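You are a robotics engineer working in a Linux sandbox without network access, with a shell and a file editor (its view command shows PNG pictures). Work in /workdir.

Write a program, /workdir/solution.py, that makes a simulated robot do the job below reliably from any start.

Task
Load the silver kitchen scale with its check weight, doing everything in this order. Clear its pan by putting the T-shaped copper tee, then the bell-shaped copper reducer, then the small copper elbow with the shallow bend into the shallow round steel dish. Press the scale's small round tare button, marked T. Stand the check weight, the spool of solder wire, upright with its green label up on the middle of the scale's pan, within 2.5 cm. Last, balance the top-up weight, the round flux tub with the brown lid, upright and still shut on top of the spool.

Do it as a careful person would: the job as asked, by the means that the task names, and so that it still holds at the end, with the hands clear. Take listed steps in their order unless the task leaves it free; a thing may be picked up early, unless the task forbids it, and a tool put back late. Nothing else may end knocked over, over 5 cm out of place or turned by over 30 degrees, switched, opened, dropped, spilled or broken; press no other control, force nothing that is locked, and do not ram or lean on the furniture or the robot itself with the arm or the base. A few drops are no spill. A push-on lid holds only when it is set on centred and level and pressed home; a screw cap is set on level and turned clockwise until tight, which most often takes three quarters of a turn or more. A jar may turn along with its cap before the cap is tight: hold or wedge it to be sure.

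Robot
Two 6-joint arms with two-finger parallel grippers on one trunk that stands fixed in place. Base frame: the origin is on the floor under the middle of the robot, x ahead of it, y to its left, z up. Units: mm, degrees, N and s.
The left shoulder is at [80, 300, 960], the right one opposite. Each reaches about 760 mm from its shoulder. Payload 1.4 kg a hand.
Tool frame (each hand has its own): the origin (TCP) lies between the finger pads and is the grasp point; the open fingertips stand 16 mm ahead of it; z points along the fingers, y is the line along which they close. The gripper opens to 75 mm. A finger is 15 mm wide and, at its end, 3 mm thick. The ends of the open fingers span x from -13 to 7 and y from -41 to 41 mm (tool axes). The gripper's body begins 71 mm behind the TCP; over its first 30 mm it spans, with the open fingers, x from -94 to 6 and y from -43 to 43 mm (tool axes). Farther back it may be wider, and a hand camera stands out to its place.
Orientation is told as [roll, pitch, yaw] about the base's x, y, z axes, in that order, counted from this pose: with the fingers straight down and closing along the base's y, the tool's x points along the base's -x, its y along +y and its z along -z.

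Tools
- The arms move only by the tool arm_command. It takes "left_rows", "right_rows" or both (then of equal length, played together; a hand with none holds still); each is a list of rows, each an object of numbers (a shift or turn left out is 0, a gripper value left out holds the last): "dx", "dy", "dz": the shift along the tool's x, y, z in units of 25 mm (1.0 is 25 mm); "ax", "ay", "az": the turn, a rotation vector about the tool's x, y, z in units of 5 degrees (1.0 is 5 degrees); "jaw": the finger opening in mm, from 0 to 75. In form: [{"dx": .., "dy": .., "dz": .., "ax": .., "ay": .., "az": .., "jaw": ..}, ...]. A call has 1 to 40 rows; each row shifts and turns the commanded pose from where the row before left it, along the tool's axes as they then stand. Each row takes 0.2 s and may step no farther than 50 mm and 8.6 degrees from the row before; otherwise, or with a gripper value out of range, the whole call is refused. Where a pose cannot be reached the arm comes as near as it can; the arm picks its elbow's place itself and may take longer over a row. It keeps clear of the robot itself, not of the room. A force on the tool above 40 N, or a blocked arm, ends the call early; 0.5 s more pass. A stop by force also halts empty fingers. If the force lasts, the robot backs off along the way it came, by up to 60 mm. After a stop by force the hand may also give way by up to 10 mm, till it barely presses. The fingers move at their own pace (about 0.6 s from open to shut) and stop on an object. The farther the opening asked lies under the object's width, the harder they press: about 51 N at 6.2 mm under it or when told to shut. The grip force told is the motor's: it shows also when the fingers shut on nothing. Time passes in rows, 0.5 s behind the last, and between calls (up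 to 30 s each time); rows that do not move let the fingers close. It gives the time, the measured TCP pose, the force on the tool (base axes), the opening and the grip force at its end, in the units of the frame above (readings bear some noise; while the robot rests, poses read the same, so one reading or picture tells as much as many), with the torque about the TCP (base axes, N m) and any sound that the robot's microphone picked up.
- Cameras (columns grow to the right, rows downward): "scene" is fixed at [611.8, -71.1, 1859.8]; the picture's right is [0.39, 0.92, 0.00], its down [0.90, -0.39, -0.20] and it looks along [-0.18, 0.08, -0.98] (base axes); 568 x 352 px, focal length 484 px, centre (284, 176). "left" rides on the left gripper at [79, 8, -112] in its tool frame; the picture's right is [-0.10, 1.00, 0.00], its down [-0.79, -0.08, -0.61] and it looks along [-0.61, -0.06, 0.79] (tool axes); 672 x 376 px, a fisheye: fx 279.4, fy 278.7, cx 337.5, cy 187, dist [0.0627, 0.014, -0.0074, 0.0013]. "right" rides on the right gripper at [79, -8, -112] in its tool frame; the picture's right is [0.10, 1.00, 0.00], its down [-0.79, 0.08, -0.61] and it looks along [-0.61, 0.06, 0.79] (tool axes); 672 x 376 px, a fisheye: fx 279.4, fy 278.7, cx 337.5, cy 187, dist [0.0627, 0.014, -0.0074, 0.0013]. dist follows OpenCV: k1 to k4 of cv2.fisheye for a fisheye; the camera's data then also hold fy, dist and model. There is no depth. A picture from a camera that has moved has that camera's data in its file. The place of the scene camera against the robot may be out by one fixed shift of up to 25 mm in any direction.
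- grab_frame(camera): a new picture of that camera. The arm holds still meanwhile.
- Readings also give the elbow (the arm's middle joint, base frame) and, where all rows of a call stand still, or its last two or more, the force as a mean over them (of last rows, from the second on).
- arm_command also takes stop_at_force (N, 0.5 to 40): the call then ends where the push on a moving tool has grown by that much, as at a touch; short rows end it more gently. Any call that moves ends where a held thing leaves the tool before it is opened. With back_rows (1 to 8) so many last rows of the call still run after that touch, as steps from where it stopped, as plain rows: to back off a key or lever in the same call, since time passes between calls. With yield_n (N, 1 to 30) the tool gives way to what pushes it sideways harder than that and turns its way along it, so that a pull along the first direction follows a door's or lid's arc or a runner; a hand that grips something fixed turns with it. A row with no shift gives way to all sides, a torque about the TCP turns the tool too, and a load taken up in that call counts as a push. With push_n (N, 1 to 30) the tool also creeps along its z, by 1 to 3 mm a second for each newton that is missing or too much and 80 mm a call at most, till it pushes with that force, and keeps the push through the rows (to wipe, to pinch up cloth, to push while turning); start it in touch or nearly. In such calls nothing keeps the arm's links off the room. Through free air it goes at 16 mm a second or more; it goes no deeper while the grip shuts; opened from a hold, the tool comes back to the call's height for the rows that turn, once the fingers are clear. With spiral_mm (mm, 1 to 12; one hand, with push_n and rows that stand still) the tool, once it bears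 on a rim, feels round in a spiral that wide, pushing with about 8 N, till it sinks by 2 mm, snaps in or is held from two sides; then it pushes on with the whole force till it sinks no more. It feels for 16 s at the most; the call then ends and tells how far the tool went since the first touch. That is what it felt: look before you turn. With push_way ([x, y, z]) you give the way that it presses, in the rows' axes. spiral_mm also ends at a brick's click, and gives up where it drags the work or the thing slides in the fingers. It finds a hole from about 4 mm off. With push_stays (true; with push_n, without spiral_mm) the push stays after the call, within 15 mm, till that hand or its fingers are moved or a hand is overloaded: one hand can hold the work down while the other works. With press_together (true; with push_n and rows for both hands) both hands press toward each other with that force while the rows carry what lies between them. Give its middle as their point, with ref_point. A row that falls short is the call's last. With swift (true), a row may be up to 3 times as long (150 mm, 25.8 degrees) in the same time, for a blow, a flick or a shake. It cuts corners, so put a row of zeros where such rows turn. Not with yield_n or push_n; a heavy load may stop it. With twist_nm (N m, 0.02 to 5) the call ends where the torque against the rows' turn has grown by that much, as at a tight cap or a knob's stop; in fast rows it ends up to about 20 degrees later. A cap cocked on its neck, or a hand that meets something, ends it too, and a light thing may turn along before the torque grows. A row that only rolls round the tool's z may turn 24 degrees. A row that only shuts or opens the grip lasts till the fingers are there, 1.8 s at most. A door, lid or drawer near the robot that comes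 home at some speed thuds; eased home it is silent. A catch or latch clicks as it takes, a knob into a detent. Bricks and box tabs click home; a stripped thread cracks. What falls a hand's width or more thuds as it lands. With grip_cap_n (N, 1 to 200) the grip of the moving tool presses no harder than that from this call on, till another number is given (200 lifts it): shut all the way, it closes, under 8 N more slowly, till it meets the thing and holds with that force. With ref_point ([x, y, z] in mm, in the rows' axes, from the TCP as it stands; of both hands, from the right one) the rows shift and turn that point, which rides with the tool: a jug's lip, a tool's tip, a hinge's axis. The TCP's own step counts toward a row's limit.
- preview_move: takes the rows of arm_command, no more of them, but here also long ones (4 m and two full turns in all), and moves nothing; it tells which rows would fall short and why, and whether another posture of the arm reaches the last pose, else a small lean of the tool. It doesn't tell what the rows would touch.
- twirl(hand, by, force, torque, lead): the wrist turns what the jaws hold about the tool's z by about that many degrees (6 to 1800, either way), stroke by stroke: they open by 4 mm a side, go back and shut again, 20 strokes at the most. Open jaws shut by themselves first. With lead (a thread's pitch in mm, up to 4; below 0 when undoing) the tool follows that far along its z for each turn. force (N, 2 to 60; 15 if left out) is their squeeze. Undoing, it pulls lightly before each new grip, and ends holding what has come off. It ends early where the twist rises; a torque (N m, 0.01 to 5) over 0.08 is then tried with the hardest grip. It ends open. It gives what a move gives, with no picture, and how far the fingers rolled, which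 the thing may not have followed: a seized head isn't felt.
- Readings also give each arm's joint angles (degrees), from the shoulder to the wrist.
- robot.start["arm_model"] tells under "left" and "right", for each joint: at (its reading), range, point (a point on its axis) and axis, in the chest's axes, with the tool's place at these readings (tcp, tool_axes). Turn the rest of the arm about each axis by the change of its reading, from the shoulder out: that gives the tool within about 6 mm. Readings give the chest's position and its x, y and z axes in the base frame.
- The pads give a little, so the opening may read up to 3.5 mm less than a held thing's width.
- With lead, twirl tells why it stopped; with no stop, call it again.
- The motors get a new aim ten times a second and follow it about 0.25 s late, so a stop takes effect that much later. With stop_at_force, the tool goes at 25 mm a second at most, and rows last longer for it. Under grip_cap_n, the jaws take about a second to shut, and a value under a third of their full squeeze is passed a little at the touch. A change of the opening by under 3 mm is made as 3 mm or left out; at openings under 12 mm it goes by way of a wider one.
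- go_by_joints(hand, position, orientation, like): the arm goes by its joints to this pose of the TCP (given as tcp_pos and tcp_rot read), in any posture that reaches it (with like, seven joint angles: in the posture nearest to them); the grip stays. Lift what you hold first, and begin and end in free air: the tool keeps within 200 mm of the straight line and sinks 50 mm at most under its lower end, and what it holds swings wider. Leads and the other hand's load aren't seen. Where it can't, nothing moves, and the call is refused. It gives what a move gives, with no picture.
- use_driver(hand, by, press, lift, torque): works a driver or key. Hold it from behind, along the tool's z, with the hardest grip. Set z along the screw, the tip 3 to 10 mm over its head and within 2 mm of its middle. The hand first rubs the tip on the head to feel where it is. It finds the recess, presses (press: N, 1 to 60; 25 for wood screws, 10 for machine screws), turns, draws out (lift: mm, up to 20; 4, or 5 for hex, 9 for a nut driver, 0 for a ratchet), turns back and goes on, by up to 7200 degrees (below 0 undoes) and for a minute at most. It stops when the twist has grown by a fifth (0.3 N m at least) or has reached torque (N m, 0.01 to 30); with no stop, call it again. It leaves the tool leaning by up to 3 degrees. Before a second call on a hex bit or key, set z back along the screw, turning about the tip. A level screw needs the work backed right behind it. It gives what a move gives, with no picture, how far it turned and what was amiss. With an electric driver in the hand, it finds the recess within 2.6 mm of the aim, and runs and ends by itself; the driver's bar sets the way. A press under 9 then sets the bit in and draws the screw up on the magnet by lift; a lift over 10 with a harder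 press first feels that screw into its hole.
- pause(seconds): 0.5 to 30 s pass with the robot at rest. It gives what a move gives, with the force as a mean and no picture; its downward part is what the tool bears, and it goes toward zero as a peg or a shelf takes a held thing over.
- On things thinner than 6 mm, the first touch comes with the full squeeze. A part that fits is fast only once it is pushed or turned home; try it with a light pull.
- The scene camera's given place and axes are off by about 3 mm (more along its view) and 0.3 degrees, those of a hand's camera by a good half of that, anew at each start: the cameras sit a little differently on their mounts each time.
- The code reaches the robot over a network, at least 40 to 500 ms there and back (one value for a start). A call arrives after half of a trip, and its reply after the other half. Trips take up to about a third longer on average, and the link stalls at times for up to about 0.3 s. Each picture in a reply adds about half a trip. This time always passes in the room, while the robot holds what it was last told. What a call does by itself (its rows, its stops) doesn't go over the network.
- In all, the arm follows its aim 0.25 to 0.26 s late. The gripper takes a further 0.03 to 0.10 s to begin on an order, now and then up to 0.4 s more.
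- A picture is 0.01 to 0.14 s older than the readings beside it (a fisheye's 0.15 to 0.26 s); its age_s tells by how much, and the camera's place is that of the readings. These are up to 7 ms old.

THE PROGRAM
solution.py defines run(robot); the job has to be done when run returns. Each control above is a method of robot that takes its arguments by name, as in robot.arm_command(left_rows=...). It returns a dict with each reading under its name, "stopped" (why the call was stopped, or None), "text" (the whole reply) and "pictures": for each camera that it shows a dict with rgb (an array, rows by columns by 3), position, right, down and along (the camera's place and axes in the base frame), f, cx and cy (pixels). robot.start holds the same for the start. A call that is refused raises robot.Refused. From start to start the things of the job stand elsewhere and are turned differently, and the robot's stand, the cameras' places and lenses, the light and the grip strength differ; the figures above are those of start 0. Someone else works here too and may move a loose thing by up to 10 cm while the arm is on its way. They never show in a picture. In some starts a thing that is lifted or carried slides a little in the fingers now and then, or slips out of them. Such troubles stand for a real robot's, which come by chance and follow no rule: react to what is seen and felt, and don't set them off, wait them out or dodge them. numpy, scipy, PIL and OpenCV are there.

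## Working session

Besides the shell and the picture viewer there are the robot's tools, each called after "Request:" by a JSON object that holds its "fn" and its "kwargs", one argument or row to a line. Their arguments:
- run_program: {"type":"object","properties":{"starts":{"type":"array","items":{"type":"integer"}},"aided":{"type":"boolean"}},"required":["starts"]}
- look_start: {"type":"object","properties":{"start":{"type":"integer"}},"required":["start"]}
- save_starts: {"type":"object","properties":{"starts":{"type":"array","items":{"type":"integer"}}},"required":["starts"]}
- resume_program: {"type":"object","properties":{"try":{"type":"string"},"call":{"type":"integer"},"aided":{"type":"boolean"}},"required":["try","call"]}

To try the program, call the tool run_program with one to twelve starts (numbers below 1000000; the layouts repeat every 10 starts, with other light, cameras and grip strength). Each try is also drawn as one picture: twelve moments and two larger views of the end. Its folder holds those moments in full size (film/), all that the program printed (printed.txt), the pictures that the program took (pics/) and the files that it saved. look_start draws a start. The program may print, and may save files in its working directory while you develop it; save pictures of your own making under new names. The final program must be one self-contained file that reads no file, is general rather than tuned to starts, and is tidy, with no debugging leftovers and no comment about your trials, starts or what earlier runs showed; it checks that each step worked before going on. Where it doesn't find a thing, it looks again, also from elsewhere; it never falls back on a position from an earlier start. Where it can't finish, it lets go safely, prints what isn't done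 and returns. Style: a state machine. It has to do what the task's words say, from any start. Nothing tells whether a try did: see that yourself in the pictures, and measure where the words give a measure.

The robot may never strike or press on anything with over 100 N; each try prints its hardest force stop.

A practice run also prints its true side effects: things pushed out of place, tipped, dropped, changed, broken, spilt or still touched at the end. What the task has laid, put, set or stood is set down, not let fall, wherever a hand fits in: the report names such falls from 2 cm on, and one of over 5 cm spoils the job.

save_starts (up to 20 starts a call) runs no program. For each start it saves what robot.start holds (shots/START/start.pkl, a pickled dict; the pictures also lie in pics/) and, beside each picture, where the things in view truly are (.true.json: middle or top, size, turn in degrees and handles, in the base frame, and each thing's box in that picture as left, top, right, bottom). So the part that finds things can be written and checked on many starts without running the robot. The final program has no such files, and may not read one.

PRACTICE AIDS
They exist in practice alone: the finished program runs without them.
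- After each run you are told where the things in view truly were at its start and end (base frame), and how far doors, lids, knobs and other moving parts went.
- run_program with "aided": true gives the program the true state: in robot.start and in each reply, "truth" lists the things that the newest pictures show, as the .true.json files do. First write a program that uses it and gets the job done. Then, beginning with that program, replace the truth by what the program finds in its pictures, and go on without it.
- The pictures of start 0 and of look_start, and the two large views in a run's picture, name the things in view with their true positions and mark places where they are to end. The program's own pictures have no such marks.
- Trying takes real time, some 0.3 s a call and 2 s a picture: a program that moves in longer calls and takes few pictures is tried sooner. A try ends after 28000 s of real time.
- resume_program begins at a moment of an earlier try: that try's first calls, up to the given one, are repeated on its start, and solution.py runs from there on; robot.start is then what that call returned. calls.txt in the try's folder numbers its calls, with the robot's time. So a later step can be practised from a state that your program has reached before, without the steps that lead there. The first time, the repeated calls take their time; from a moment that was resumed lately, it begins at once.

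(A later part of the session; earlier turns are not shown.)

```bash
cd /workdir && cat src/a_geom.py src/b_things.py src/c_fit.py
```

```text
from collections import Counter, namedtuple

import cv2
import numpy as np
from scipy.linalg import block_diag
from scipy.spatial.transform import Rotation

AHEAD, LEFT, UP = np.eye(3)
TOOL_DOWN = np.diag([-1.0, 1.0, -1.0])


class Trouble(Exception):
    """A step did not go as planned."""


def vec(*values):
    return np.array(values, float)


def unit(v):
    return v / np.maximum(np.linalg.norm(v, axis=-1, keepdims=True), 1e-9)


def turn(rotvec):
    """Rotation matrices for one or many rotation vectors."""
    rotvec = np.asarray(rotvec, float)
    angle = np.linalg.norm(rotvec, axis=-1)[..., None, None] / np.pi
    cross = np.cross(np.eye(3), rotvec[..., None, :])
    return np.eye(3) + np.sinc(angle) * cross + 0.5 * np.sinc(angle / 2) ** 2 * cross @ cross


def about(axis, radians):
    return turn(np.multiply.outer(radians, axis))


def turn_vector(R):
    return Rotation.from_matrix(R).as_rotvec()


def yawed(degrees):
    return about(UP, np.radians(degrees))


def heading(v):
    return np.degrees(np.arctan2(v[..., 1], v[..., 0]))


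def apart(a, b):
    """The distance between two points as seen from above."""
    return np.linalg.norm((a - b)[..., :2], axis=-1)


def wrap(degrees, period=360.0):
    return (degrees + period / 2) % period - period / 2


def rotate(R, v):
    return np.einsum("...ij,...j->...i", R, v)


def grid(*choices):
    """Every combination of the choices, as one flat array for each."""
    return [values.ravel() for values in np.meshgrid(*choices, indexing="ij")]


class Pose:
    """A place and axes, or an array of them."""

    def __init__(self, p, R=np.eye(3)):
        self.p, self.R = np.array(p, float), np.array(R, float)

    def __getitem__(self, index):
        return Pose(self.p[index], self.R[index])

    def __matmul__(self, inner):
        return Pose(self.p + rotate(self.R, inner.p), self.R @ inner.R)

    def inverse(self):
        back = np.swapaxes(self.R, -1, -2)
        return Pose(-rotate(back, self.p), back)

    def point(self, own):
        return self.p + self.R @ own

    def world(self, points):
        return points @ np.swapaxes(self.R, -1, -2) + self.p[..., None, :]

    def own(self, points):
        return (points - self.p) @ self.R

    def shifted(self, offset):
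        return self.moved(np.concatenate([offset, np.zeros_like(offset)], -1))

    def moved(self, twist):
        return Pose(self.p + twist[..., :3], turn(twist[..., 3:]) @ self.R)

    def twist_to(self, other):
        return np.concatenate([other.p - self.p, turn_vector(other.R @ np.swapaxes(self.R, -1, -2))], -1)


class Camera:
    """A picture and the pose it was taken from."""

    def __init__(self, picture):
        self.rgb = np.ascontiguousarray(picture["rgb"][..., :3])
        self.p = np.array(picture["position"], float)
        u, _, v = np.linalg.svd(np.array([picture[k] for k in ("right", "down", "along")], float).T)
        self.R = u @ v
        self.f = vec(picture["f"], picture.get("fy", picture["f"]))
        self.centre = vec(picture["cx"], picture["cy"])
        self.dist = np.array(picture["dist"], float) if picture.get("model") == "fisheye" else None
        r, g, b = cv2.split(cv2.GaussianBlur(self.rgb.astype(np.float32), (0, 0), 0.7))
        total = r + g + b + 40
        self.cues = cv2.merge([(2 * r - g - b) / total, (g - r) / total, np.log(total)])
        self.blind = np.zeros(self.rgb.shape[:2], np.uint8)

    def bend(self, angle):
        return 1 + np.polyval(np.r_[self.dist[::-1], 0.0], angle * angle)

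    def lens(self, q):
        if self.dist is None:
            return q[..., :2] / np.maximum(q[..., 2:], 1.0) * self.f + self.centre
        r = np.maximum(np.hypot(q[..., 0], q[..., 1]), 1e-9)
        angle = np.arctan2(r, q[..., 2])
        return q[..., :2] * (angle * self.bend(np.minimum(angle, 1.5)) / r)[..., None] * self.f + self.centre

    def project(self, points):
        return self.lens((np.asarray(points, float) - self.p) @ self.R)

    def ray(self, uv):
        x = (np.asarray(uv, float) - self.centre) / self.f
        if self.dist is None:
            return unit(np.concatenate([x, np.ones_like(x[..., :1])], -1)) @ self.R.T
        bent = np.maximum(np.linalg.norm(x, axis=-1, keepdims=True), 1e-9)
        angle = bent
        for _ in range(8):
            angle = bent / self.bend(angle)
        return np.concatenate([x * np.sin(angle) / bent, np.cos(angle)], -1) @ self.R.T

    def on_level(self, uv, z):
        d = self.ray(uv)
        return self.p + d * (z - self.p[2]) / np.minimum(d[..., 2:], -1e-3)

    def colours(self, uv, image=None):
        flat = np.asarray(uv, np.float32).reshape(len(uv), -1, 2)
        image = self.cues if image is None else image
        out = cv2.remap(image, flat, None, cv2.INTER_LINEAR, borderMode=cv2.BORDER_REPLICATE)
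        return out.reshape(uv.shape[:-1] + image.shape[2:])


# Kinds of edge: weights of the cues (warmth, greenness, brightness), inside minus outside.
WARM, LABEL, SCREEN, DARK, BRIGHT, ANY = range(6)
EDGE_CUES = np.array([[22.0, 0, 0], [0, 50.0, -1.5], [0, 90.0, 0], [0, 0, -5.0], [0, 0, 4.0], [0, 0, 9.0]])

SCALE_TOP = 18.0
PAN_MIDDLE = vec(18, 0, SCALE_TOP)
BUTTON = vec(-86, -55, SCALE_TOP + 3)
DISH_RIM, DISH_FLOOR, DISH_DEPTH, DISH_BASE = 74.5, 63.0, 42.0, 13.0
SPOOL_RADIUS, COIL_RADIUS, SPOOL_HEIGHT = 29.0, 25.4, 42.0
LID_RADIUS, LID_UNDERSIDE, TUB_HEIGHT = 38.0, 29.0, 39.0


class Cone:
    """A cut cone round the line from a to b."""

    def __init__(self, a, b, radius_a, radius_b=None):
        self.a, self.b = vec(*a), vec(*b)
        self.ra, self.rb = radius_a, radius_a if radius_b is None else radius_b
        self.length = np.linalg.norm(self.b - self.a)
        self.axis = (self.b - self.a) / self.length
        self.u = unit(np.cross(self.axis, np.eye(3)[np.argmin(np.abs(self.axis))]))
        self.v = np.cross(self.axis, self.u)
        angles = np.linspace(0, 2 * np.pi, int(16 + max(self.ra, self.rb)), endpoint=False)
        self.spokes = np.cos(angles)[:, None] * self.u + np.sin(angles)[:, None] * self.v
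        self.corners = np.vstack([self.a + self.ra * self.spokes, self.b + self.rb * self.spokes])
        ends = self.corners.reshape(2, -1, 3)[:, ::3]
        self.skin = np.vstack([self.a, *np.linspace(*ends, int(self.length // 11) + 2)])

    def contour(self, eye):
        """Points and tangents of the outline seen from eye."""
        slope = (self.rb - self.ra) / self.length
        sight = eye - self.a
        level = self.ra + slope * (sight @ self.axis)
        facing = self.spokes @ sight > level
        points, tangents = [], []
        for end, radius, side in ((self.a, self.ra, -1), (self.b, self.rb, 1)):
            spokes = self.spokes[facing != (side * (eye - end) @ self.axis > 0)]
            points.append(end + radius * spokes)
            tangents.append(np.cross(self.axis, spokes))
        off_axis = np.hypot(sight @ self.u, sight @ self.v)
        if off_axis > abs(level) and self.length > 4:
            share = ((np.arange(self.length // 3) + 0.5) / (self.length // 3))[:, None]
            for side in (-1, 1):
                angle = np.arctan2(sight @ self.v, sight @ self.u) + side * np.arccos(level / off_axis)
                spoke = np.cos(angle) * self.u + np.sin(angle) * self.v
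                start, stop = self.a + self.ra * spoke, self.b + self.rb * spoke
                points.append(start + share * (stop - start))
                tangents.append(np.tile(unit(stop - start), (len(share), 1)))
        return np.vstack(points), np.vstack(tangents)

    def distance(self, points):
        along = (points - self.a) @ self.axis
        radial = np.linalg.norm(points - self.a - along[..., None] * self.axis, axis=-1)
        out = radial - (self.ra + (self.rb - self.ra) * np.clip(along / self.length, 0, 1))
        return box_distance(np.stack([out, np.abs(along - self.length / 2) - self.length / 2], -1))


class Mouth(Cone):
    """The opening of a tube, which looks dark only from in front."""

    def contour(self, eye):
        in_front = unit(eye - self.a) @ self.axis > 0.85
        return [rows if in_front else rows[:0] for rows in super().contour(eye)]


class Plate:
    """A level rectangle with round corners, reaching from its face down by depth."""

    def __init__(self, middle, half_x, half_y, corner, depth=0.0):
        self.middle, self.half, self.depth = vec(*middle), vec(half_x, half_y), depth
        ring = [vec(sx * (half_x - corner) + corner * np.cos(a), sy * (half_y - corner) + corner * np.sin(a), 0)
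                for k, (sx, sy) in enumerate(((1, 1), (-1, 1), (-1, -1), (1, -1)))
                for a in np.radians(90 * k + np.linspace(0, 90, 7))]
        ring = np.array(ring + ring[:1])
        way = np.r_[0, np.cumsum(np.linalg.norm(np.diff(ring, axis=0), axis=1))]
        stops = np.linspace(0, way[-1], int(30 + way[-1] / 10), endpoint=False)
        trace = lambda s: np.stack([np.interp(s, way, ring[:, k], period=way[-1]) for k in range(3)], -1)
        self.points, self.tangents = self.middle + trace(stops), unit(trace(stops + 0.5) - trace(stops - 0.5))
        self.corners = np.vstack([self.middle + ring, self.points])

    def contour(self, eye):
        return self.points, self.tangents

    def distance(self, points):
        offset = points - self.middle + UP * self.depth / 2
        return box_distance(np.abs(offset) - np.r_[self.half, self.depth / 2])


class DishWall:
    """The sloping wall of the dish."""

    foot, brim = vec(DISH_FLOOR, DISH_BASE), vec(DISH_RIM - 1.5, DISH_DEPTH - 1.5)

    def distance(self, points):
        offset = np.stack([np.hypot(points[..., 0], points[..., 1]), points[..., 2]], -1) - self.foot
        slope = self.brim - self.foot
        share = np.clip(offset @ slope / (slope @ slope), -0.4, 1)
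        return np.linalg.norm(offset - share[..., None] * slope, axis=-1) - 2


def box_distance(excess):
    return np.linalg.norm(np.maximum(excess, 0), axis=-1) + np.minimum(excess.max(axis=-1), 0)


def upright(bottom, top, radius, top_radius=None, at=(0, 0)):
    return Cone((*at, bottom), (*at, top), radius, top_radius)


WIRE_END = Cone((-10, 26.5, 37.5), (-95, 26.5, 37.5), 1.5)

# The parts of each thing in its own frame, hindmost first: kind of edge and shapes.
SHAPES = {
    "scale": [(ANY, [Plate((0, 0, SCALE_TOP - 2), 110, 85.5, 20, SCALE_TOP - 2)]),
              (SCREEN, [Plate((-86, 0, SCALE_TOP), 12, 30, 0.5)]),
              (DARK, [upright(SCALE_TOP, BUTTON[2] - 0.7, 8.7, at=BUTTON[:2])])],
    "dish": [(ANY, [upright(DISH_DEPTH - 3, DISH_DEPTH - 1, DISH_RIM)]),
             (BRIGHT, [upright(DISH_BASE - 0.1, DISH_BASE, DISH_FLOOR)])],
    "spool": [(ANY, [upright(0, 2.5, SPOOL_RADIUS)]), (ANY, [upright(2.5, SPOOL_HEIGHT - 2.5, COIL_RADIUS)]),
              (None, [WIRE_END]), (ANY, [upright(SPOOL_HEIGHT - 2.5, SPOOL_HEIGHT, SPOOL_RADIUS)]),
              (LABEL, [upright(SPOOL_HEIGHT, SPOOL_HEIGHT + 0.1, 25.5)])],
    "tub": [(ANY, [upright(0, LID_UNDERSIDE, 34)]),
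            (WARM, [upright(LID_UNDERSIDE + 0.5, TUB_HEIGHT - 1.3, LID_RADIUS - 0.5)])],
    "tee": [(WARM, [Cone((-9, 0, -0.4), (29, 0, 1.3), 12), Cone((-18, 0, -0.8), (-9, 0, -0.4), 8.3, 12),
                    Cone((-29, 0, -1.3), (-18, 0, -0.8), 8.3), Cone((-2, 0, 0), (-2, 26, -1.6), 9)])],
    "elbow": [(WARM, [Cone((-19.4, 0, 0), (0.5, 0, 0), 8.4), Cone((-0.4, -0.4, 0), (13.3, 13.3, 0), 8.4)])],
    "reducer": [(WARM, [upright(0, 31, 21.7), upright(31, 52, 21.7, 8.4), upright(52, 67.5, 8.4)]),
                (DARK, [Mouth((0, 0, 67.5), (0, 0, 67.6), 6.5)])],
}


FITTINGS = ("tee", "reducer", "elbow")

# The ways in which a thing can lie at rest: its axes, the height of its origin, and the step of its possible yaws.
STANDING = np.eye(3), 0, 360
RESTS = {"dish": [STANDING], "spool": [STANDING], "tub": [STANDING], "elbow": [(np.eye(3), 8.8, 15)],
         "reducer": [STANDING, (about(LEFT, np.pi / 2), 21.7, 15)],
         "tee": [(about(AHEAD, np.radians(roll)), 12, 15) for roll in (0, 180, 52, 128)]}


class Thing(Pose):
    """A thing of the job, with its pose in the frame of the scene camera."""

    def __init__(self, name, p, R=np.eye(3)):
        super().__init__(p, R)
        self.name, self.parts = name, SHAPES[name]
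        self.shapes = [shape for _, shapes in self.parts for shape in shapes]

    def at(self, pose):
        return Thing(self.name, pose.p, pose.R)

    def corners(self):
        return self.world(np.vstack([shape.corners for shape in self.shapes]))

    def skin(self):
        return self.world(np.vstack([shape.skin for shape in self.shapes]))

    def middle(self):
        return self.point(np.vstack([shape.corners for kind, shapes in self.parts if kind is not None
                                     for shape in shapes]).mean(axis=0))

    def foot(self):
        return self.corners()[:, 2].min()


HIDDEN = 255


def paint(camera, mask, points, value):
    uv = np.clip(camera.project(points), -2000, 2000)
    cv2.fillConvexPoly(mask, cv2.convexHull(np.int32(np.round(uv * 8))), int(value), cv2.LINE_8, 3)


def part_map(camera, things):
    """Which part shows in each pixel; nearer parts get higher numbers, and the dish goes with what is in it."""
    layers, dishes = [], [thing.p + UP * DISH_DEPTH for thing in things if thing.name == "dish"]
    for index, thing in enumerate(things):
        group = next((dish for dish in dishes if apart(dish, thing.p) < DISH_FLOOR), thing.p)
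        depth, own_depth = np.linalg.norm([group - camera.p, thing.p - camera.p], axis=1)
        order = {"scale": (np.inf, 0), "dish": (depth, np.inf)}.get(thing.name, (depth, own_depth))
        layers += [((*order, -k), index, kind, shapes) for k, (kind, shapes) in enumerate(thing.parts)]
        if thing.name == "dish":
            layers.append(((depth, 0, 0), index, None, None))
    layers.sort(key=lambda layer: layer[0], reverse=True)
    mask = np.zeros_like(camera.blind)
    for number, (_, index, _, shapes) in enumerate(layers, 1):
        thing = things[index]
        for hull in [shape.corners for shape in shapes] if shapes else near_wall(thing.own(camera.p)):
            paint(camera, mask, thing.world(hull), number)
    mask[camera.blind > 0] = HIDDEN
    return mask, layers


def near_wall(eye):
    """The pieces of the dish's wall that turn their outside to the eye."""
    spokes = np.array([yawed(a)[:, 0] for a in range(0, 361, 15)])
    foot, brim = spokes * DISH_FLOOR + UP * DISH_BASE, spokes * (DISH_RIM - 4) + UP * (DISH_DEPTH - 4)
    lean = (DISH_RIM - DISH_FLOOR) / DISH_DEPTH
    return [np.vstack([foot[k:k + 2], brim[k:k + 2]]) for k in range(len(spokes) - 1)
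            if spokes[k] @ eye > DISH_FLOOR + lean * eye[2]]


class Outline:
    """Sample points on those edges of the things which a camera should see."""

    def __init__(self, camera, things):
        mask, layers = part_map(camera, things)
        rows = []
        for number, (_, index, kind, shapes) in enumerate(layers, 1):
            thing = things[index]
            for shape in shapes if kind is not None else []:
                points, tangents = shape.contour(thing.own(camera.p))
                rows.append(np.hstack([thing.world(points), tangents @ thing.R.T,
                                       np.tile(np.r_[thing.point(shape.corners.mean(0)), index, kind, number],
                                               (len(points), 1))]))
        rows = np.vstack(rows)
        uv = camera.project(rows[:, :3])
        along = unit(camera.project(rows[:, :3] + 0.2 * rows[:, 3:6]) - uv)
        normal = along[:, ::-1] * vec(1, -1)
        inward = camera.project(rows[:, :3] + 0.02 * (rows[:, 6:9] - rows[:, :3])) - uv
        normal *= -np.sign(np.sum(normal * inward, axis=1, keepdims=True))
        size = vec(*mask.shape[::-1])
        at = lambda step: mask[tuple(np.clip(np.round(uv + step * normal), 0, size - 1).astype(int).T[::-1])]
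        keep = (at(-1.2) == rows[:, 11]) & (at(1.8) < rows[:, 11]) & np.all((uv > 3) & (uv < size - 4), axis=1)
        self.expected = np.bincount(rows[:, 9].astype(int), minlength=len(things))
        self.points, self.uv, self.normal = rows[keep, :3], uv[keep], normal[keep]
        self.owner, self.kind = rows[keep, 9].astype(int), rows[keep, 10].astype(int)

    def evidence(self, camera, reach):
        """How much like its edge the picture looks at steps across each sample, 0 to 1."""
        steps = np.arange(-np.ceil(reach) - 1, np.ceil(reach) + 1.1, 0.5)
        cues = camera.colours(self.uv[:, None] + steps[:, None] * self.normal[:, None])
        rise = np.einsum("nsc,nc->ns", cues[:, :-4] - cues[:, 4:], EDGE_CUES[self.kind])
        rise = np.where((self.kind == ANY)[:, None], np.abs(rise), np.maximum(rise, 0)).astype(np.float32)
        peak = cv2.dilate(rise, np.ones((1, 7), np.uint8))
        return steps[2:-2], (rise * rise / (peak * peak + 1)) ** 2

    def agreement(self, camera, count):
        """For each thing, the mean evidence on its outline and the share of that outline in sight."""
        seen = np.bincount(self.owner, minlength=count)
        if not len(self.owner):
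            return np.zeros(count), np.zeros(count)
        best = self.evidence(camera, 1)[1].max(axis=1)
        return np.bincount(self.owner, best, count) / np.maximum(seen, 1), seen / np.maximum(self.expected, 1)


def fit(camera, things, slack, camera_prior=None, widths=(3, 2, 1.4, 1, 1)):
    """Move the things, and the camera if it has a prior, till their outlines lie on the picture's edges.

    slack is, for each thing, how far it may be off sideways and in height (mm), in tilt and in yaw (degrees);
    camera_prior is the mean pose and covariance of the camera. Gives the camera's covariance.
    """
    count = 6 + 6 * len(things)
    spread = np.maximum(np.reshape(slack, (-1, 4))[:, [0, 0, 1, 2, 2, 3]], 1e-3) * np.repeat([1, np.pi / 180], 3)
    stiffness = block_diag(np.linalg.inv(camera_prior[1]) if camera_prior else 1e12 * np.eye(6),
                           np.diag(spread.ravel() ** -2.0))
    state, information = np.zeros(count), stiffness
    for width in widths:
        outline = Outline(camera, things)
        if not len(outline.owner):
            break
        if camera_prior:
            state[:6] = camera_prior[0].twist_to(camera)
        pull = np.stack([np.sum((camera.project(outline.points + 0.1 * e) - outline.uv) * outline.normal, axis=1)
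                         for e in np.eye(3)], axis=1) * 10
        jacobian = np.zeros((len(pull), count))
        jacobian[:, :6] = -np.hstack([pull, np.cross(outline.points - camera.p, pull)])
        for index, thing in enumerate(things):
            own = outline.owner == index
            jacobian[own, 6 + 6 * index:12 + 6 * index] = np.hstack(
                [pull[own], np.cross(outline.points[own] - thing.p, pull[own])])
        steps, evidence = outline.evidence(camera, 3.5 * width)
        trust = np.where(outline.kind == ANY, 0.05, 0.25) / (0.5 + width * width / 2)
        change = np.zeros(count)
        for _ in range(5):
            near = evidence * np.exp(-0.5 * ((steps - (jacobian @ change)[:, None]) / width) ** 2)
            mass = near.sum(axis=1) + 1e-9
            weight = trust * mass / (mass + 0.8)
            information = stiffness + jacobian.T @ (jacobian * weight[:, None])
            change = np.linalg.solve(information, jacobian.T @ (weight * (near @ steps) / mass) - stiffness @ state)
        state += change
        for body, step in zip([camera] + things, change.reshape(-1, 6)):
            body.p, body.R = body.p + step[:3], turn(step[3:]) @ body.R
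    return np.linalg.inv(information)[:6, :6]
```

```bash
cd /workdir && cat src/d_hand.py src/e_scene.py
```

```text
# Sections of a finger from tip to root: z, how far it reaches along -x, and its thickness.
FINGER = np.array([(16, 9, 3.5), (-14, 26, 9), (-57, 58, 27), (-72, 90, 27)], float)
FINGER_EDGE = 7.0
FINGERTIP = vec(FINGER_EDGE, 0, FINGER[0, 0])
FULL_OPENING = 75.0
HAND_CAMERA, CAMERA_FOOT = vec(82, 0, -116), vec(-10, 0, -135)


def fingers(opening, depths):
    """Points round both fingers at these depths, in the tool frame."""
    sections = [(z, *(np.interp(-z, -FINGER[:, 0], FINGER[:, k]) for k in (1, 2))) for z in depths]
    return np.array([[(x, side * (opening / 2 + y), z) for z, back, thick in sections
                      for x in np.linspace(-back, FINGER_EDGE, 3) for y in (0, thick)] for side in (-1, 1)])


def hand_body():
    return np.column_stack(grid(np.linspace(-94, 6, 4), np.linspace(-43, 43, 4), (-67, -110, -150)))


def hand_balls(opening, held=None):
    """The hand, its camera and what it holds as balls (x, y, z, radius) in the tool frame."""
    groups = [(fingers(opening, [16, 11, 5, -2, -10, -20, -32, -45, -60]).reshape(-1, 3), 0), (hand_body(), 6),
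              (np.linspace(HAND_CAMERA, CAMERA_FOOT, 6), 10), (HAND_CAMERA[None], 23)]
    if held:
        groups.append((held.skin(), 0))
    return np.vstack([np.column_stack([points, np.full(len(points), radius)]) for points, radius in groups])


def blind_spots(camera, hand, opening):
    """Mark where the gripper and the lens's dark border fill a hand camera's picture."""
    pieces = [finger for k in range(3) for finger in fingers(opening - 1, FINGER[k:k + 2, 0])]
    for piece in pieces + [hand_body()]:
        paint(camera, camera.blind, hand.world(((piece[:, None] + piece) / 2).reshape(-1, 3)), 1)
    rows, columns = np.indices(camera.blind.shape)
    camera.blind[np.hypot(columns - camera.centre[0], rows - camera.centre[1]) > 1.16 * camera.f[0]] = 1


def coarse_aim(camera, things, span):
    """Turns of the camera, up to span degrees, that bring the outlines nearest to edges of their kind."""
    outline = Outline(camera, things)
    sure = outline.kind != ANY
    if sure.sum() < 10:
        return [np.eye(3)]
    step = max(span / 9, 0.4)
    kinds = outline.kind[sure]
    slopes = []
    for weights in EDGE_CUES[:ANY]:
        cue = cv2.GaussianBlur((camera.cues @ weights).astype(np.float32), (0, 0), 1.0)
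        slope = -np.dstack(np.gradient(cue)[::-1]) * 2.5
        slope *= np.linalg.norm(slope, axis=2, keepdims=True) / (1 + np.sum(slope * slope, axis=2, keepdims=True))
        slope[camera.blind > 0] = 0
        slopes.append(cv2.GaussianBlur(slope, (0, 0), 2.0 * step))
    angles = np.arange(-span, span + 1e-6, step)
    turns = Rotation.from_rotvec([(a, b, c) for a in angles for b in angles for c in angles[1::2]], degrees=True)
    sight = (outline.points[sure] - camera.p) @ camera.R
    score = np.zeros(len(turns))
    for kind in set(kinds):
        own = np.flatnonzero(kinds == kind)
        share = np.ceil(len(own) / 60)
        own = own[::int(share)]
        uv = camera.lens(sight[own] @ turns.as_matrix())
        score += np.sqrt(share) * np.einsum("tnk,nk->t", camera.colours(uv, slopes[kind]), outline.normal[sure][own])
    best, vectors = [], turns.as_rotvec(degrees=True)
    for _ in range(3):
        k = int(np.argmax(score))
        best.append(turns[k].as_matrix())
        score[np.linalg.norm((vectors - vectors[k]) * vec(1, 1, 0.5), axis=1) < 2.5 * step] = -np.inf
    return best


GRID = 2.0


class TopView:
    """The edges in a picture as seen from straight above, within a zone of the bench."""

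    def __init__(self, camera, middle, half):
        self.camera, self.fields = camera, {}
        steps = [np.arange(-h, h + 1, GRID) for h in half]
        self.spots = np.dstack(np.meshgrid(*steps, indexing="ij")) + middle[:2]

    def field(self, kind, level):
        """Strength and direction of edges; those of no fixed sign have their angle doubled."""
        key = kind, round(level / 4)
        if key not in self.fields:
            uv = self.camera.project(np.dstack([self.spots, np.full(self.spots.shape[:2], level)]))
            gx, gy = np.gradient(self.camera.colours(uv) @ EDGE_CUES[kind] * -2.0)
            slope = gx + 1j * gy
            field = slope * (slope if kind == ANY else np.abs(slope)) / (1 + np.abs(slope) ** 2)
            field[self.camera.colours(uv, self.camera.blind) > 0] = 0
            field[np.any((uv < 0) | (uv > vec(*self.camera.blind.shape[::-1]) - 1), axis=2)] = 0
            self.fields[key] = cv2.GaussianBlur(np.dstack([field.real, field.imag]).astype(np.float32), (0, 0), 0.8)
        return self.fields[key]

    def match(self, thing):
        """How well the thing's outline fits with the thing shifted to each spot."""
        outline = Outline(self.camera, [thing])
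        score = np.zeros(self.spots.shape[:2], np.float32)
        steep = self.camera.ray(outline.uv)[:, 2] < -0.2
        for kind in set(outline.kind[steep]):
            own = steep & (outline.kind == kind)
            level = outline.points[own, 2].mean()
            spots = self.camera.on_level(outline.uv[own], level)
            ahead = self.camera.on_level(outline.uv[own] + outline.normal[own], level) - spots
            way = np.exp(1j * np.arctan2(ahead[:, 1], ahead[:, 0]) * (2 if kind == ANY else 1))
            cells = np.round((spots - thing.p)[:, :2] / GRID).astype(int)
            radius = np.abs(cells).max()
            kernel = np.zeros((2 * radius + 1,) * 2, complex)
            np.add.at(kernel, tuple((cells + radius).T), way)
            for channel, weights in zip(cv2.split(self.field(kind, level)), (kernel.real, kernel.imag)):
                score += cv2.filter2D(channel, -1, weights.astype(np.float32), borderType=cv2.BORDER_CONSTANT)
        return score / max(len(outline.kind), 1)

    def candidates(self, models, count, odds=1.0):
        """The best few placings of the given, differently turned, models of a thing."""
        scores = np.array([self.match(model) * odds for model in models])
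        found = []
        for _ in range(count):
            k, row, column = np.unravel_index(np.argmax(scores), scores.shape)
            found.append(Thing(models[k].name, np.r_[self.spots[row, column], models[k].p[2]], models[k].R))
            alike = [np.linalg.norm(turn_vector(model.R @ models[k].R.T)) < 0.7 for model in models]
            scores[alike, max(row - 5, 0):row + 6, max(column - 5, 0):column + 6] = -1
        return found


LIKELY_LEVELS, WORK_ZONE = (855, 890, 925), (vec(560, 0, 0), (290, 420))
CONVINCING = {"scale": 0.25, "dish": 0.2, "spool": 0.25, "tub": 0.2, "tee": 0.15, "reducer": 0.2, "elbow": 0.15}


def right_colour(camera, thing):
    """How far, 0 to 1, what should be brown or copper is filled with that colour, rather than grey, red or yellow."""
    shapes = dict(thing.parts).get(WARM)
    if not shapes:
        return 1.0
    area = np.zeros_like(camera.blind)
    for shape in shapes:
        paint(camera, area, thing.world(shape.corners), 1)
    inside, around = area > camera.blind, cv2.dilate(area, np.ones((25, 25), np.uint8)) > area
    red, green, blue = camera.rgb[inside].astype(float).T
    if not (inside.any() and 0.26 < np.median((green - blue) / np.maximum(red - blue, 1)) < 0.7):
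        return 0.0
    warmth = camera.cues[..., 0]
    return min(np.mean(warmth[inside] > np.percentile(warmth[around], 30) + 0.06) / 0.65, 1.0)


def settle(camera, thing, slack, others):
    """Fit a thing to a picture from near by; gives how well it then fits and the share of it in sight."""
    fit(camera, [thing], slack, widths=(3, 2, 1.4, 1, 1, 0.8))
    match, share = Outline(camera, [thing] + others).agreement(camera, 1 + len(others))
    return match[0], share[0]


def likeness(camera, thing, others, rise=0):
    """Fit a resting thing to a picture, and tell how sure it is that the picture shows it there."""
    match, share = settle(camera, thing, (10, rise, 0, 6) if thing.name == "scale" else (5, 0, 0, 10), others)
    return match * np.sqrt(share) * right_colour(camera, thing)


def wire_yaw(camera, spool):
    """The yaw of the spool at which its loose end of wire lies on a thin line in the picture."""
    yaws = np.arange(0, 360, 1.5)
    poses = Pose(np.tile(spool.p, (len(yaws), 1)), yawed(yaws))
    line = np.linspace(WIRE_END.a, WIRE_END.b, 24)[4:-1]
    left, on, right = (camera.colours(camera.project(poses.world(line + side * LEFT)))[..., 2] for side in (-4.5, 0, 4.5))
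    ridge = np.maximum(np.minimum(on - left, on - right), np.minimum(left - on, right - on))
    return yaws[np.argmax(np.clip(ridge, -0.03, 0.08).mean(axis=1))]


class Bench:
    """Where the things of the job are believed to be, and which of them are missing."""

    def __init__(self):
        self.things, self.missing, self.searches = {}, set(SHAPES), 0

    def __getitem__(self, name):
        return self.things[name]

    def but(self, *names):
        return [thing for name, thing in self.things.items() if name not in names]

    def put(self, thing):
        """Note a thing's pose; what lies in the dish goes along with it."""
        if thing.name == "dish" and "dish" in self.things:
            for other in self.but("dish"):
                if other.name in FITTINGS and self.in_dish(other.middle()):
                    other.p = other.p + thing.p - self["dish"].p
        self.things[thing.name] = thing
        self.missing.discard(thing.name)

    def in_dish(self, point):
        return "dish" in self.things and apart(point, self["dish"].p) < DISH_FLOOR

    def on_pan(self, point):
        return np.all(np.abs(self["scale"].own(point)[:2]) < SHAPES["scale"][0][1][0].half)

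    def against_dish(self, name):
        """Whether a thing lies on the bench so near the dish that no finger fits in between."""
        thing = self[name]
        return not self.on_pan(thing.middle()) and apart(thing.corners(), self["dish"].p).min() < DISH_RIM + 15

    def level_under(self, point, name):
        """The height of what a thing would rest on there."""
        if name == "tub" and "spool" in self.things and apart(point, self["spool"].p) < SPOOL_RADIUS:
            return self["spool"].p[2] + SPOOL_HEIGHT
        if name in FITTINGS and self.in_dish(point):
            return self["dish"].p[2] + DISH_BASE
        return self["scale"].p[2] + SCALE_TOP * (name != "dish" and self.on_pan(point))

    def seek_scale(self, camera):
        """The best fit of the scale in a picture, and how well it fits."""
        known = self.things.get("scale")
        middle, half = self.zone("scale")
        view, results = TopView(camera, middle, half), []
        yaws = heading(known.R[:, 0]) + np.arange(-60, 61, 6) if known else np.arange(0, 360, 6)
        for level in [known.p[2]] if known else LIKELY_LEVELS:
            models = [Thing("scale", np.r_[middle[:2], level], yawed(yaw)) for yaw in yaws]
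            results += [(likeness(camera, scale, [], 0 if known else 25), scale) for scale in view.candidates(models, 2)]
        return max(results, key=lambda result: result[0])

    def odds(self, name, spots):
        """How likely a thing is at these spots: more near where it was, and not in the dish's wall, which mirrors copper."""
        way = apart(spots[..., :2], self.things.get(name, self["scale"]).p[:2])
        reach = (300 if name in self.things or name in FITTINGS else 600) + 60 * self.searches
        odds = np.exp(-(way / reach) ** 2) + 0.3 * np.exp(-(way / 15) ** 2) * (name not in self.missing)
        if name != "dish" and "dish" in self.things:
            out = apart(spots[..., :2], self["dish"].p[:2])
            odds *= (out < DISH_FLOOR - 6) & (name in FITTINGS) | (out > DISH_RIM + 6)
        return odds

    def seek(self, camera, name, others):
        """The best fit of a thing in a picture, beside the others, and how well it fits."""
        if name == "scale":
            return self.seek_scale(camera)
        blind, results = camera.blind.copy(), []
        for shape, other in [(shape, other) for other in others if other.name not in ("scale", "dish")
                             for shape in other.shapes]:
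            paint(camera, camera.blind, other.world(shape.corners), 1)
        middle, half = self.zone(name)
        view, level = TopView(camera, middle, half), self.level_under(middle, name)
        for axes, height, step in RESTS[name]:
            models = [Thing(name, np.r_[middle[:2], level + height], yawed(yaw) @ axes) for yaw in range(0, 360, step)]
            for thing in view.candidates(models, 6 if name in self.missing else 3, self.odds(name, view.spots)):
                centre = thing.middle()
                rise = self.level_under(centre, name) - level
                thing.p = thing.p + camera.on_level(camera.project(centre), centre[2] + rise) - centre
                results.append((likeness(camera, thing, others) * self.odds(name, thing.p), thing))
        camera.blind = blind
        score, thing = max(results, key=lambda result: result[0])
        if name == "spool":
            thing.R = yawed(wire_yaw(camera, thing))
        return score, thing

    def zone(self, name):
        """Where to search: round the known place, or all over the bench for what is missing."""
        return WORK_ZONE if name in self.missing else (self[name].middle(), (150, 150))

    def survey(self, camera, names):
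        """Find these things afresh in a picture, those in doubt last. Each new search asks less."""
        for name in sorted(names, key=lambda name: name in self.missing - {"scale", "dish"}):
            score, thing = self.seek(camera, name, self.but(name, *self.missing))
            if score > CONVINCING[name] + max(0.08 - 0.03 * self.searches, 0):
                self.put(thing)
            else:
                self.missing.add(name)
                if name == "scale":
                    return
```

```bash
cd /workdir && cat src/f_arm.py
```

```text
class Linkage:
    """The kinematics of an arm; its joints are swing, shoulder, elbow, wrist pitch, wrist bend and roll."""

    AXES = [UP, LEFT, LEFT, LEFT, AHEAD, UP]

    def __init__(self, model, chest):
        at, ranges, points, axes = (np.delete(np.array(model[key]), 2, 0) for key in ("at", "range", "point", "axis"))
        points = points + chest
        tool = Pose(model["tcp"] + chest, Rotation.from_matrix(np.transpose(model["tool_axes"])).as_matrix())
        wrist = points[4] + axes[4] * ((points[5] - points[4]) @ axes[4])
        self.base = np.r_[points[0, :2], points[1, 2]]
        self.links = np.linalg.norm(np.diff([self.base, *points[1:4], wrist], axis=0), axis=1)
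        self.wrist = (wrist - tool.p) @ tool.R
        q = self.joints(tool)
        sense = np.sign(np.sum(axes * self.jacobian(q)[3:].T, axis=1))
        self.limits = np.sort(q[:, None] + sense[:, None] * np.radians(ranges - at[:, None]))
        self.limits[2, 0] = np.radians(10)

    def chain(self, q):
        """The joints' places from the base to the wrist, and the tool's axes."""
        places, R = [self.base], np.eye(3)
        for k, (axis, link) in enumerate(zip(self.AXES, [AHEAD, UP, UP, UP, None, None])):
            R = R @ about(axis, q[..., k])
            if link is not None:
                places.append(places[-1] + R @ link * self.links[k])
        return places, R

    def pose(self, q):
        places, R = self.chain(q)
        return Pose(places[-1] - R @ self.wrist, R)

    def joints(self, pose):
        """Joint angles for poses; for one that is too far away the elbow comes out straight."""
        offset, upper, fore, hand = self.links
        x, y, z = np.moveaxis(pose.p + pose.R @ self.wrist - self.base, -1, 0)
        swing = np.arctan2(y, x)
        R = about(UP, -swing) @ pose.R
        pitch = np.arctan2(R[..., 0, 2], R[..., 2, 2]) % (2 * np.pi)
        out, rise = np.hypot(x, y) - offset - hand * np.sin(pitch), z - hand * np.cos(pitch)
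        elbow = np.arccos(np.clip((out ** 2 + rise ** 2 - upper ** 2 - fore ** 2) / (2 * upper * fore), -1, 1))
        shoulder = np.arctan2(out, rise) - np.arctan2(fore * np.sin(elbow), upper + fore * np.cos(elbow))
        return np.stack([swing, shoulder, elbow, pitch - shoulder - elbow, -np.arcsin(np.clip(R[..., 1, 2], -1, 1)),
                         np.arctan2(R[..., 1, 0], R[..., 1, 1])], -1)

    def spare(self, q):
        """The degrees that are left to the nearest limit of a joint."""
        return np.degrees(np.minimum(q - self.limits[:, 0], self.limits[:, 1] - q).min(axis=-1))

    def friction(self, q):
        """How far each joint trails its command; the shoulder's friction grows with the arm's reach."""
        return np.radians([0.18, max(0.3, apart(self.pose(q).p, self.base) / 680), 0.42, 0.42, 0.33, 0.28])

    def jacobian(self, q):
        return self.pose(q).twist_to(self.pose(q + 1e-5 * np.eye(6))).T / 1e-5


def variances(mm, degrees):
    return np.diag(np.repeat([mm, np.radians(degrees)], 3) ** 2)


class PoseError:
    """How the true hand lies off its reading: a Gaussian process over the postures it was seen in."""

    def __init__(self, linkage):
        self.linkage, self.sights, self.errors, self.noises = linkage, [], [], []

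    def sight(self, q, number):
        in_tool = np.kron(np.diag([2.0, np.radians(2.5)]), self.linkage.pose(q).R)
        return q, number, np.hstack([np.eye(6, 3) * 15, self.linkage.jacobian(q) * np.radians(0.7), in_tool])

    @staticmethod
    def kernel(a, b):
        alike, recent = np.exp(-np.sum((a[0] - b[0]) ** 2)), 0.5 ** abs(a[1] - b[1])
        return a[2] @ b[2].T + alike * variances(2, 0.5) + recent * variances(0.9, 0.25)

    def add(self, q, error, noise):
        self.sights.append(self.sight(q, len(self.sights) + 1))
        self.errors.append(error)
        self.noises.append(noise + variances(0.2, 0.05))
        gram = np.block([[self.kernel(a, b) for b in self.sights] for a in self.sights])
        self.inverse = np.linalg.inv(gram + block_diag(*self.noises))

    def predict(self, q, later=0):
        """Mean and covariance of the twist from the read pose to the true one."""
        here = self.sight(q, len(self.sights) + later)
        if not self.sights:
            return np.zeros(6), self.kernel(here, here)
        cross = np.hstack([self.kernel(here, other) for other in self.sights])
        gain = cross @ self.inverse
        return gain @ np.concatenate(self.errors), self.kernel(here, here) - gain @ cross.T


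JOINT_STIFFNESS = vec(80, 80, 80, 10, 10, 10) * 1000
ROW_TIME, MOST_ROWS = 0.2, 40


def tool_axes(azimuth, lean, tilt=0.0):
    """Fingers leaning out from straight down toward an azimuth, their closing line tilted out of level."""
    return yawed(azimuth) @ about(AHEAD, np.radians(tilt)) @ about(LEFT, -np.radians(lean)) @ TOOL_DOWN


def stride(twist):
    return np.maximum(np.linalg.norm(twist[..., :3], axis=-1), 200 * np.linalg.norm(twist[..., 3:], axis=-1))


class Arm:
    """One arm, moved by true poses in the frame of the scene camera."""

    def __init__(self, robot, side):
        self.robot, self.side = robot, side
        self.linkage = Linkage(robot.start["arm_model"][side], np.array(robot.start["chest position"]))
        self.error = PoseError(self.linkage)
        self.take(robot.start)
        self.command, self.jaw = self.read, self.width
        self.bias, self.free_bias = np.zeros(6), np.zeros(6)
        self.weight, self.borne, self.lever = 0.0, 0.0, np.zeros(3)

    def take(self, reply):
        self.reply = reply
        axes = Rotation.from_euler("xyz", reply[f"{self.side}_tcp_rot"], degrees=True).as_matrix() @ TOOL_DOWN
        self.read, self.width = Pose(reply[f"{self.side}_tcp_pos"], axes), float(reply[f"{self.side}_width"])
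        self.q = self.linkage.joints(self.read)

    @property
    def pose(self):
        return self.read.moved(self.error.predict(self.q)[0])

    def heard(self, sound):
        return any(line.startswith("heard") and sound in line for line in self.reply["text"].splitlines())

    def bearing(self, point):
        return heading(point - self.linkage.base)

    def error_at(self, goal):
        return self.error.predict(self.linkage.joints(goal.moved(-self.error.predict(self.q)[0])))[0]

    def spare(self, poses, near):
        """For poses round a given one, the degrees that are left to the nearest limit of a joint."""
        return self.linkage.spare(self.linkage.joints(poses.moved(-self.error_at(near))))

    def send(self, postures, rest=2, **options):
        """Command these joint postures, a row each."""
        rows = []
        for q in postures:
            twist = self.command.twist_to(self.linkage.pose(q))
            parts = int(stride(twist) // 28) + 1
            for _ in range(parts):
                step = np.r_[twist[:3] @ self.command.R / 25, np.degrees(twist[3:] @ self.command.R) / 5] / parts
                rows.append(dict(zip(("dx", "dy", "dz", "ax", "ay", "az"), map(float, step))))
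                self.command = self.command.moved(twist / parts)
        rows = [dict(row, jaw=float(self.jaw)) for row in rows + [{}] * rest]
        for first in range(0, len(rows), MOST_ROWS):
            self.take(self.robot.arm_command(**{f"{self.side}_rows": rows[first:first + MOST_ROWS]}, **options))
            stopped = self.reply["stopped"]
            if stopped or "out of reach" in self.reply["text"]:
                self.relax()
            if stopped:
                raise Trouble(stopped.split(";")[0])

    def relax(self):
        """Make the pose that the hand has its commanded pose, after the robot has changed that by itself."""
        self.command = self.read
        position, orientation, like = (list(self.reply[f"{self.side}_{key}"]) for key in ("tcp_pos", "tcp_rot", "joint angles"))
        self.robot.go_by_joints(hand=self.side, position=position, orientation=orientation, like=like)

    def bear(self, weight, lever=None):
        """From the next move on, hold up this weight (N) at a point of the tool."""
        if weight:
            self.lever, self.free_bias = lever, self.bias
        elif self.weight:
            self.bias = self.free_bias
        self.weight = weight

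    def giving(self, q, force, point):
        """How far each joint must be commanded ahead for a force at a point of the tool."""
        wrench = np.r_[force, np.cross(self.linkage.pose(q).R @ point, force)]
        return self.linkage.jacobian(q).T @ wrench / JOINT_STIFFNESS

    def postures(self, goals, speed):
        """Joint postures, a row apart, on a way through the goals that starts and ends gently."""
        stops = [self.pose, *goals]
        twists = np.array([a.twist_to(b) for a, b in zip(stops, stops[1:])])
        marks = np.r_[0, np.cumsum(stride(twists) + 1e-6)]
        times = np.linspace(0, 1, int(np.ceil(marks[-1] / (ROW_TIME * speed))) + 2)[1:]
        shares = 0.5 * times + 0.25 * (1 - np.cos(np.pi * times))
        places = np.interp(shares * marks[-1], marks, np.arange(len(marks)))
        legs = np.minimum(places.astype(int), len(twists) - 1)
        poses = Pose([stop.p for stop in stops], [stop.R for stop in stops])[legs]
        errors = np.outer(1 - shares, self.error.predict(self.q)[0]) + np.outer(shares, self.error_at(goals[-1]))
        path = self.linkage.joints(poses.moved(twists[legs] * (places - legs)[:, None]).moved(-errors))
        if self.linkage.spare(path).min() < min(-8, self.linkage.spare(self.q) - 1):
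            raise Trouble("the way is out of reach")
        return path

    def go(self, *goals, speed=130, touching=False):
        """Go through the goals, with the commands ahead of the joints by their friction and their sag."""
        before, path, lead, commands = self.q, self.postures(goals, speed), np.zeros(6), []
        weights, self.borne = np.linspace(self.borne, self.weight, len(path) + 1)[1:], self.weight
        for q, step, weight in zip(path, np.diff([before, *path], axis=0), weights):
            lead = np.clip(lead + step / np.radians(0.06), -1, 1)
            commands.append(q + lead * self.linkage.friction(q) + self.bias + self.giving(q, UP * weight, self.lever))
        self.send(commands)
        if touching:
            return
        miss = path[-1] - self.q
        if stride(self.read.twist_to(self.linkage.pose(path[-1]))) > 45:
            raise Trouble("the arm is held up")
        slid = (np.abs(lead) > 0.99) & (np.abs(path[-1] - before) > np.radians(0.1))
        self.bias = np.clip(self.bias + 0.5 * slid * miss, -0.06, 0.06)

    def push(self, force):
        """Build up a force (N) from the fingertips, by commanding each joint as far ahead as that takes."""
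        ahead = self.giving(self.q, force, FINGERTIP)
        ahead += np.sign(ahead) * self.linkage.friction(self.q) * (np.abs(ahead * JOINT_STIFFNESS) > 100)
        self.send([self.q + self.bias + share * ahead for share in np.linspace(0.2, 1, 5)], rest=3)

    def grip(self, opening, force=200):
        self.jaw = opening
        self.send([], rest=8 if opening == 0 else 4, grip_cap_n=force)

    def hide_in(self, camera):
        """Mark where the arm fills the scene camera's picture."""
        hand, ball = self.pose, 48 * unit(np.column_stack(grid(*[(-1, 0, 1)] * 3)))
        places = np.array(self.linkage.chain(self.q)[0]) + hand.p - self.read.p
        for link in zip(places, places[1:]):
            paint(camera, camera.blind, np.vstack([end + ball for end in link]), 1)
        for piece in (fingers(self.width, FINGER[:, 0]).reshape(-1, 3), np.vstack([hand_body(), HAND_CAMERA + ball / 2])):
            paint(camera, camera.blind, hand.world(piece), 1)

    def look(self, things, slack):
        """Take a picture with the hand's camera and find from the things in it where the hand truly is.

        Gives the camera and the things as they fit the picture.
        """
        camera = Camera(self.robot.grab_frame(camera=self.side)["pictures"][self.side])
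        blind_spots(camera, self.read, self.width)
        mount = self.read.inverse() @ camera
        mean, spread = self.error.predict(self.q, later=1)
        expected = self.read.moved(mean) @ mount
        to_camera = np.eye(6)
        to_camera[:3, 3:] = np.cross(self.read.R @ mount.p, np.eye(3))
        prior = 2 * to_camera @ spread @ to_camera.T
        doubt = np.degrees(np.sqrt(np.trace(spread[3:, 3:]) + np.trace(spread[:3, :3]) / 250 ** 2))
        camera.p, camera.R = expected.p, expected.R
        results = []
        for aim in [np.eye(3)] + coarse_aim(camera, things, float(np.clip(1.5 * doubt, 3, 12))):
            camera.p, camera.R = expected.p, expected.R @ aim
            fitted = [thing.at(thing) for thing in things]
            covariance = fit(camera, fitted, slack, (expected, prior), (6, 4, 3, 2, 1.4, 1, 1)[0 if doubt > 2 else 2:])
            outline, off = Outline(camera, fitted), expected.twist_to(camera)
            match, share = outline.agreement(camera, len(things))
            score = np.sum((match - 0.15) * share * outline.expected) - off @ np.linalg.solve(prior, off)
            results.append((score, camera.p, camera.R, covariance, fitted))
        camera.score, camera.p, camera.R, covariance, fitted = max(results, key=lambda result: result[0])
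        if camera.score > 8:
            error = self.read.twist_to(Pose(camera.p, camera.R) @ mount.inverse())
            back = np.linalg.inv(to_camera)
            own_share = np.linalg.inv(np.linalg.inv(covariance) - 0.999 * np.linalg.inv(prior))
            seen = mean + back @ own_share @ np.linalg.solve(covariance, to_camera @ (error - mean))
            self.error.add(self.q, seen, back @ own_share @ back.T)
        return camera, fitted
```

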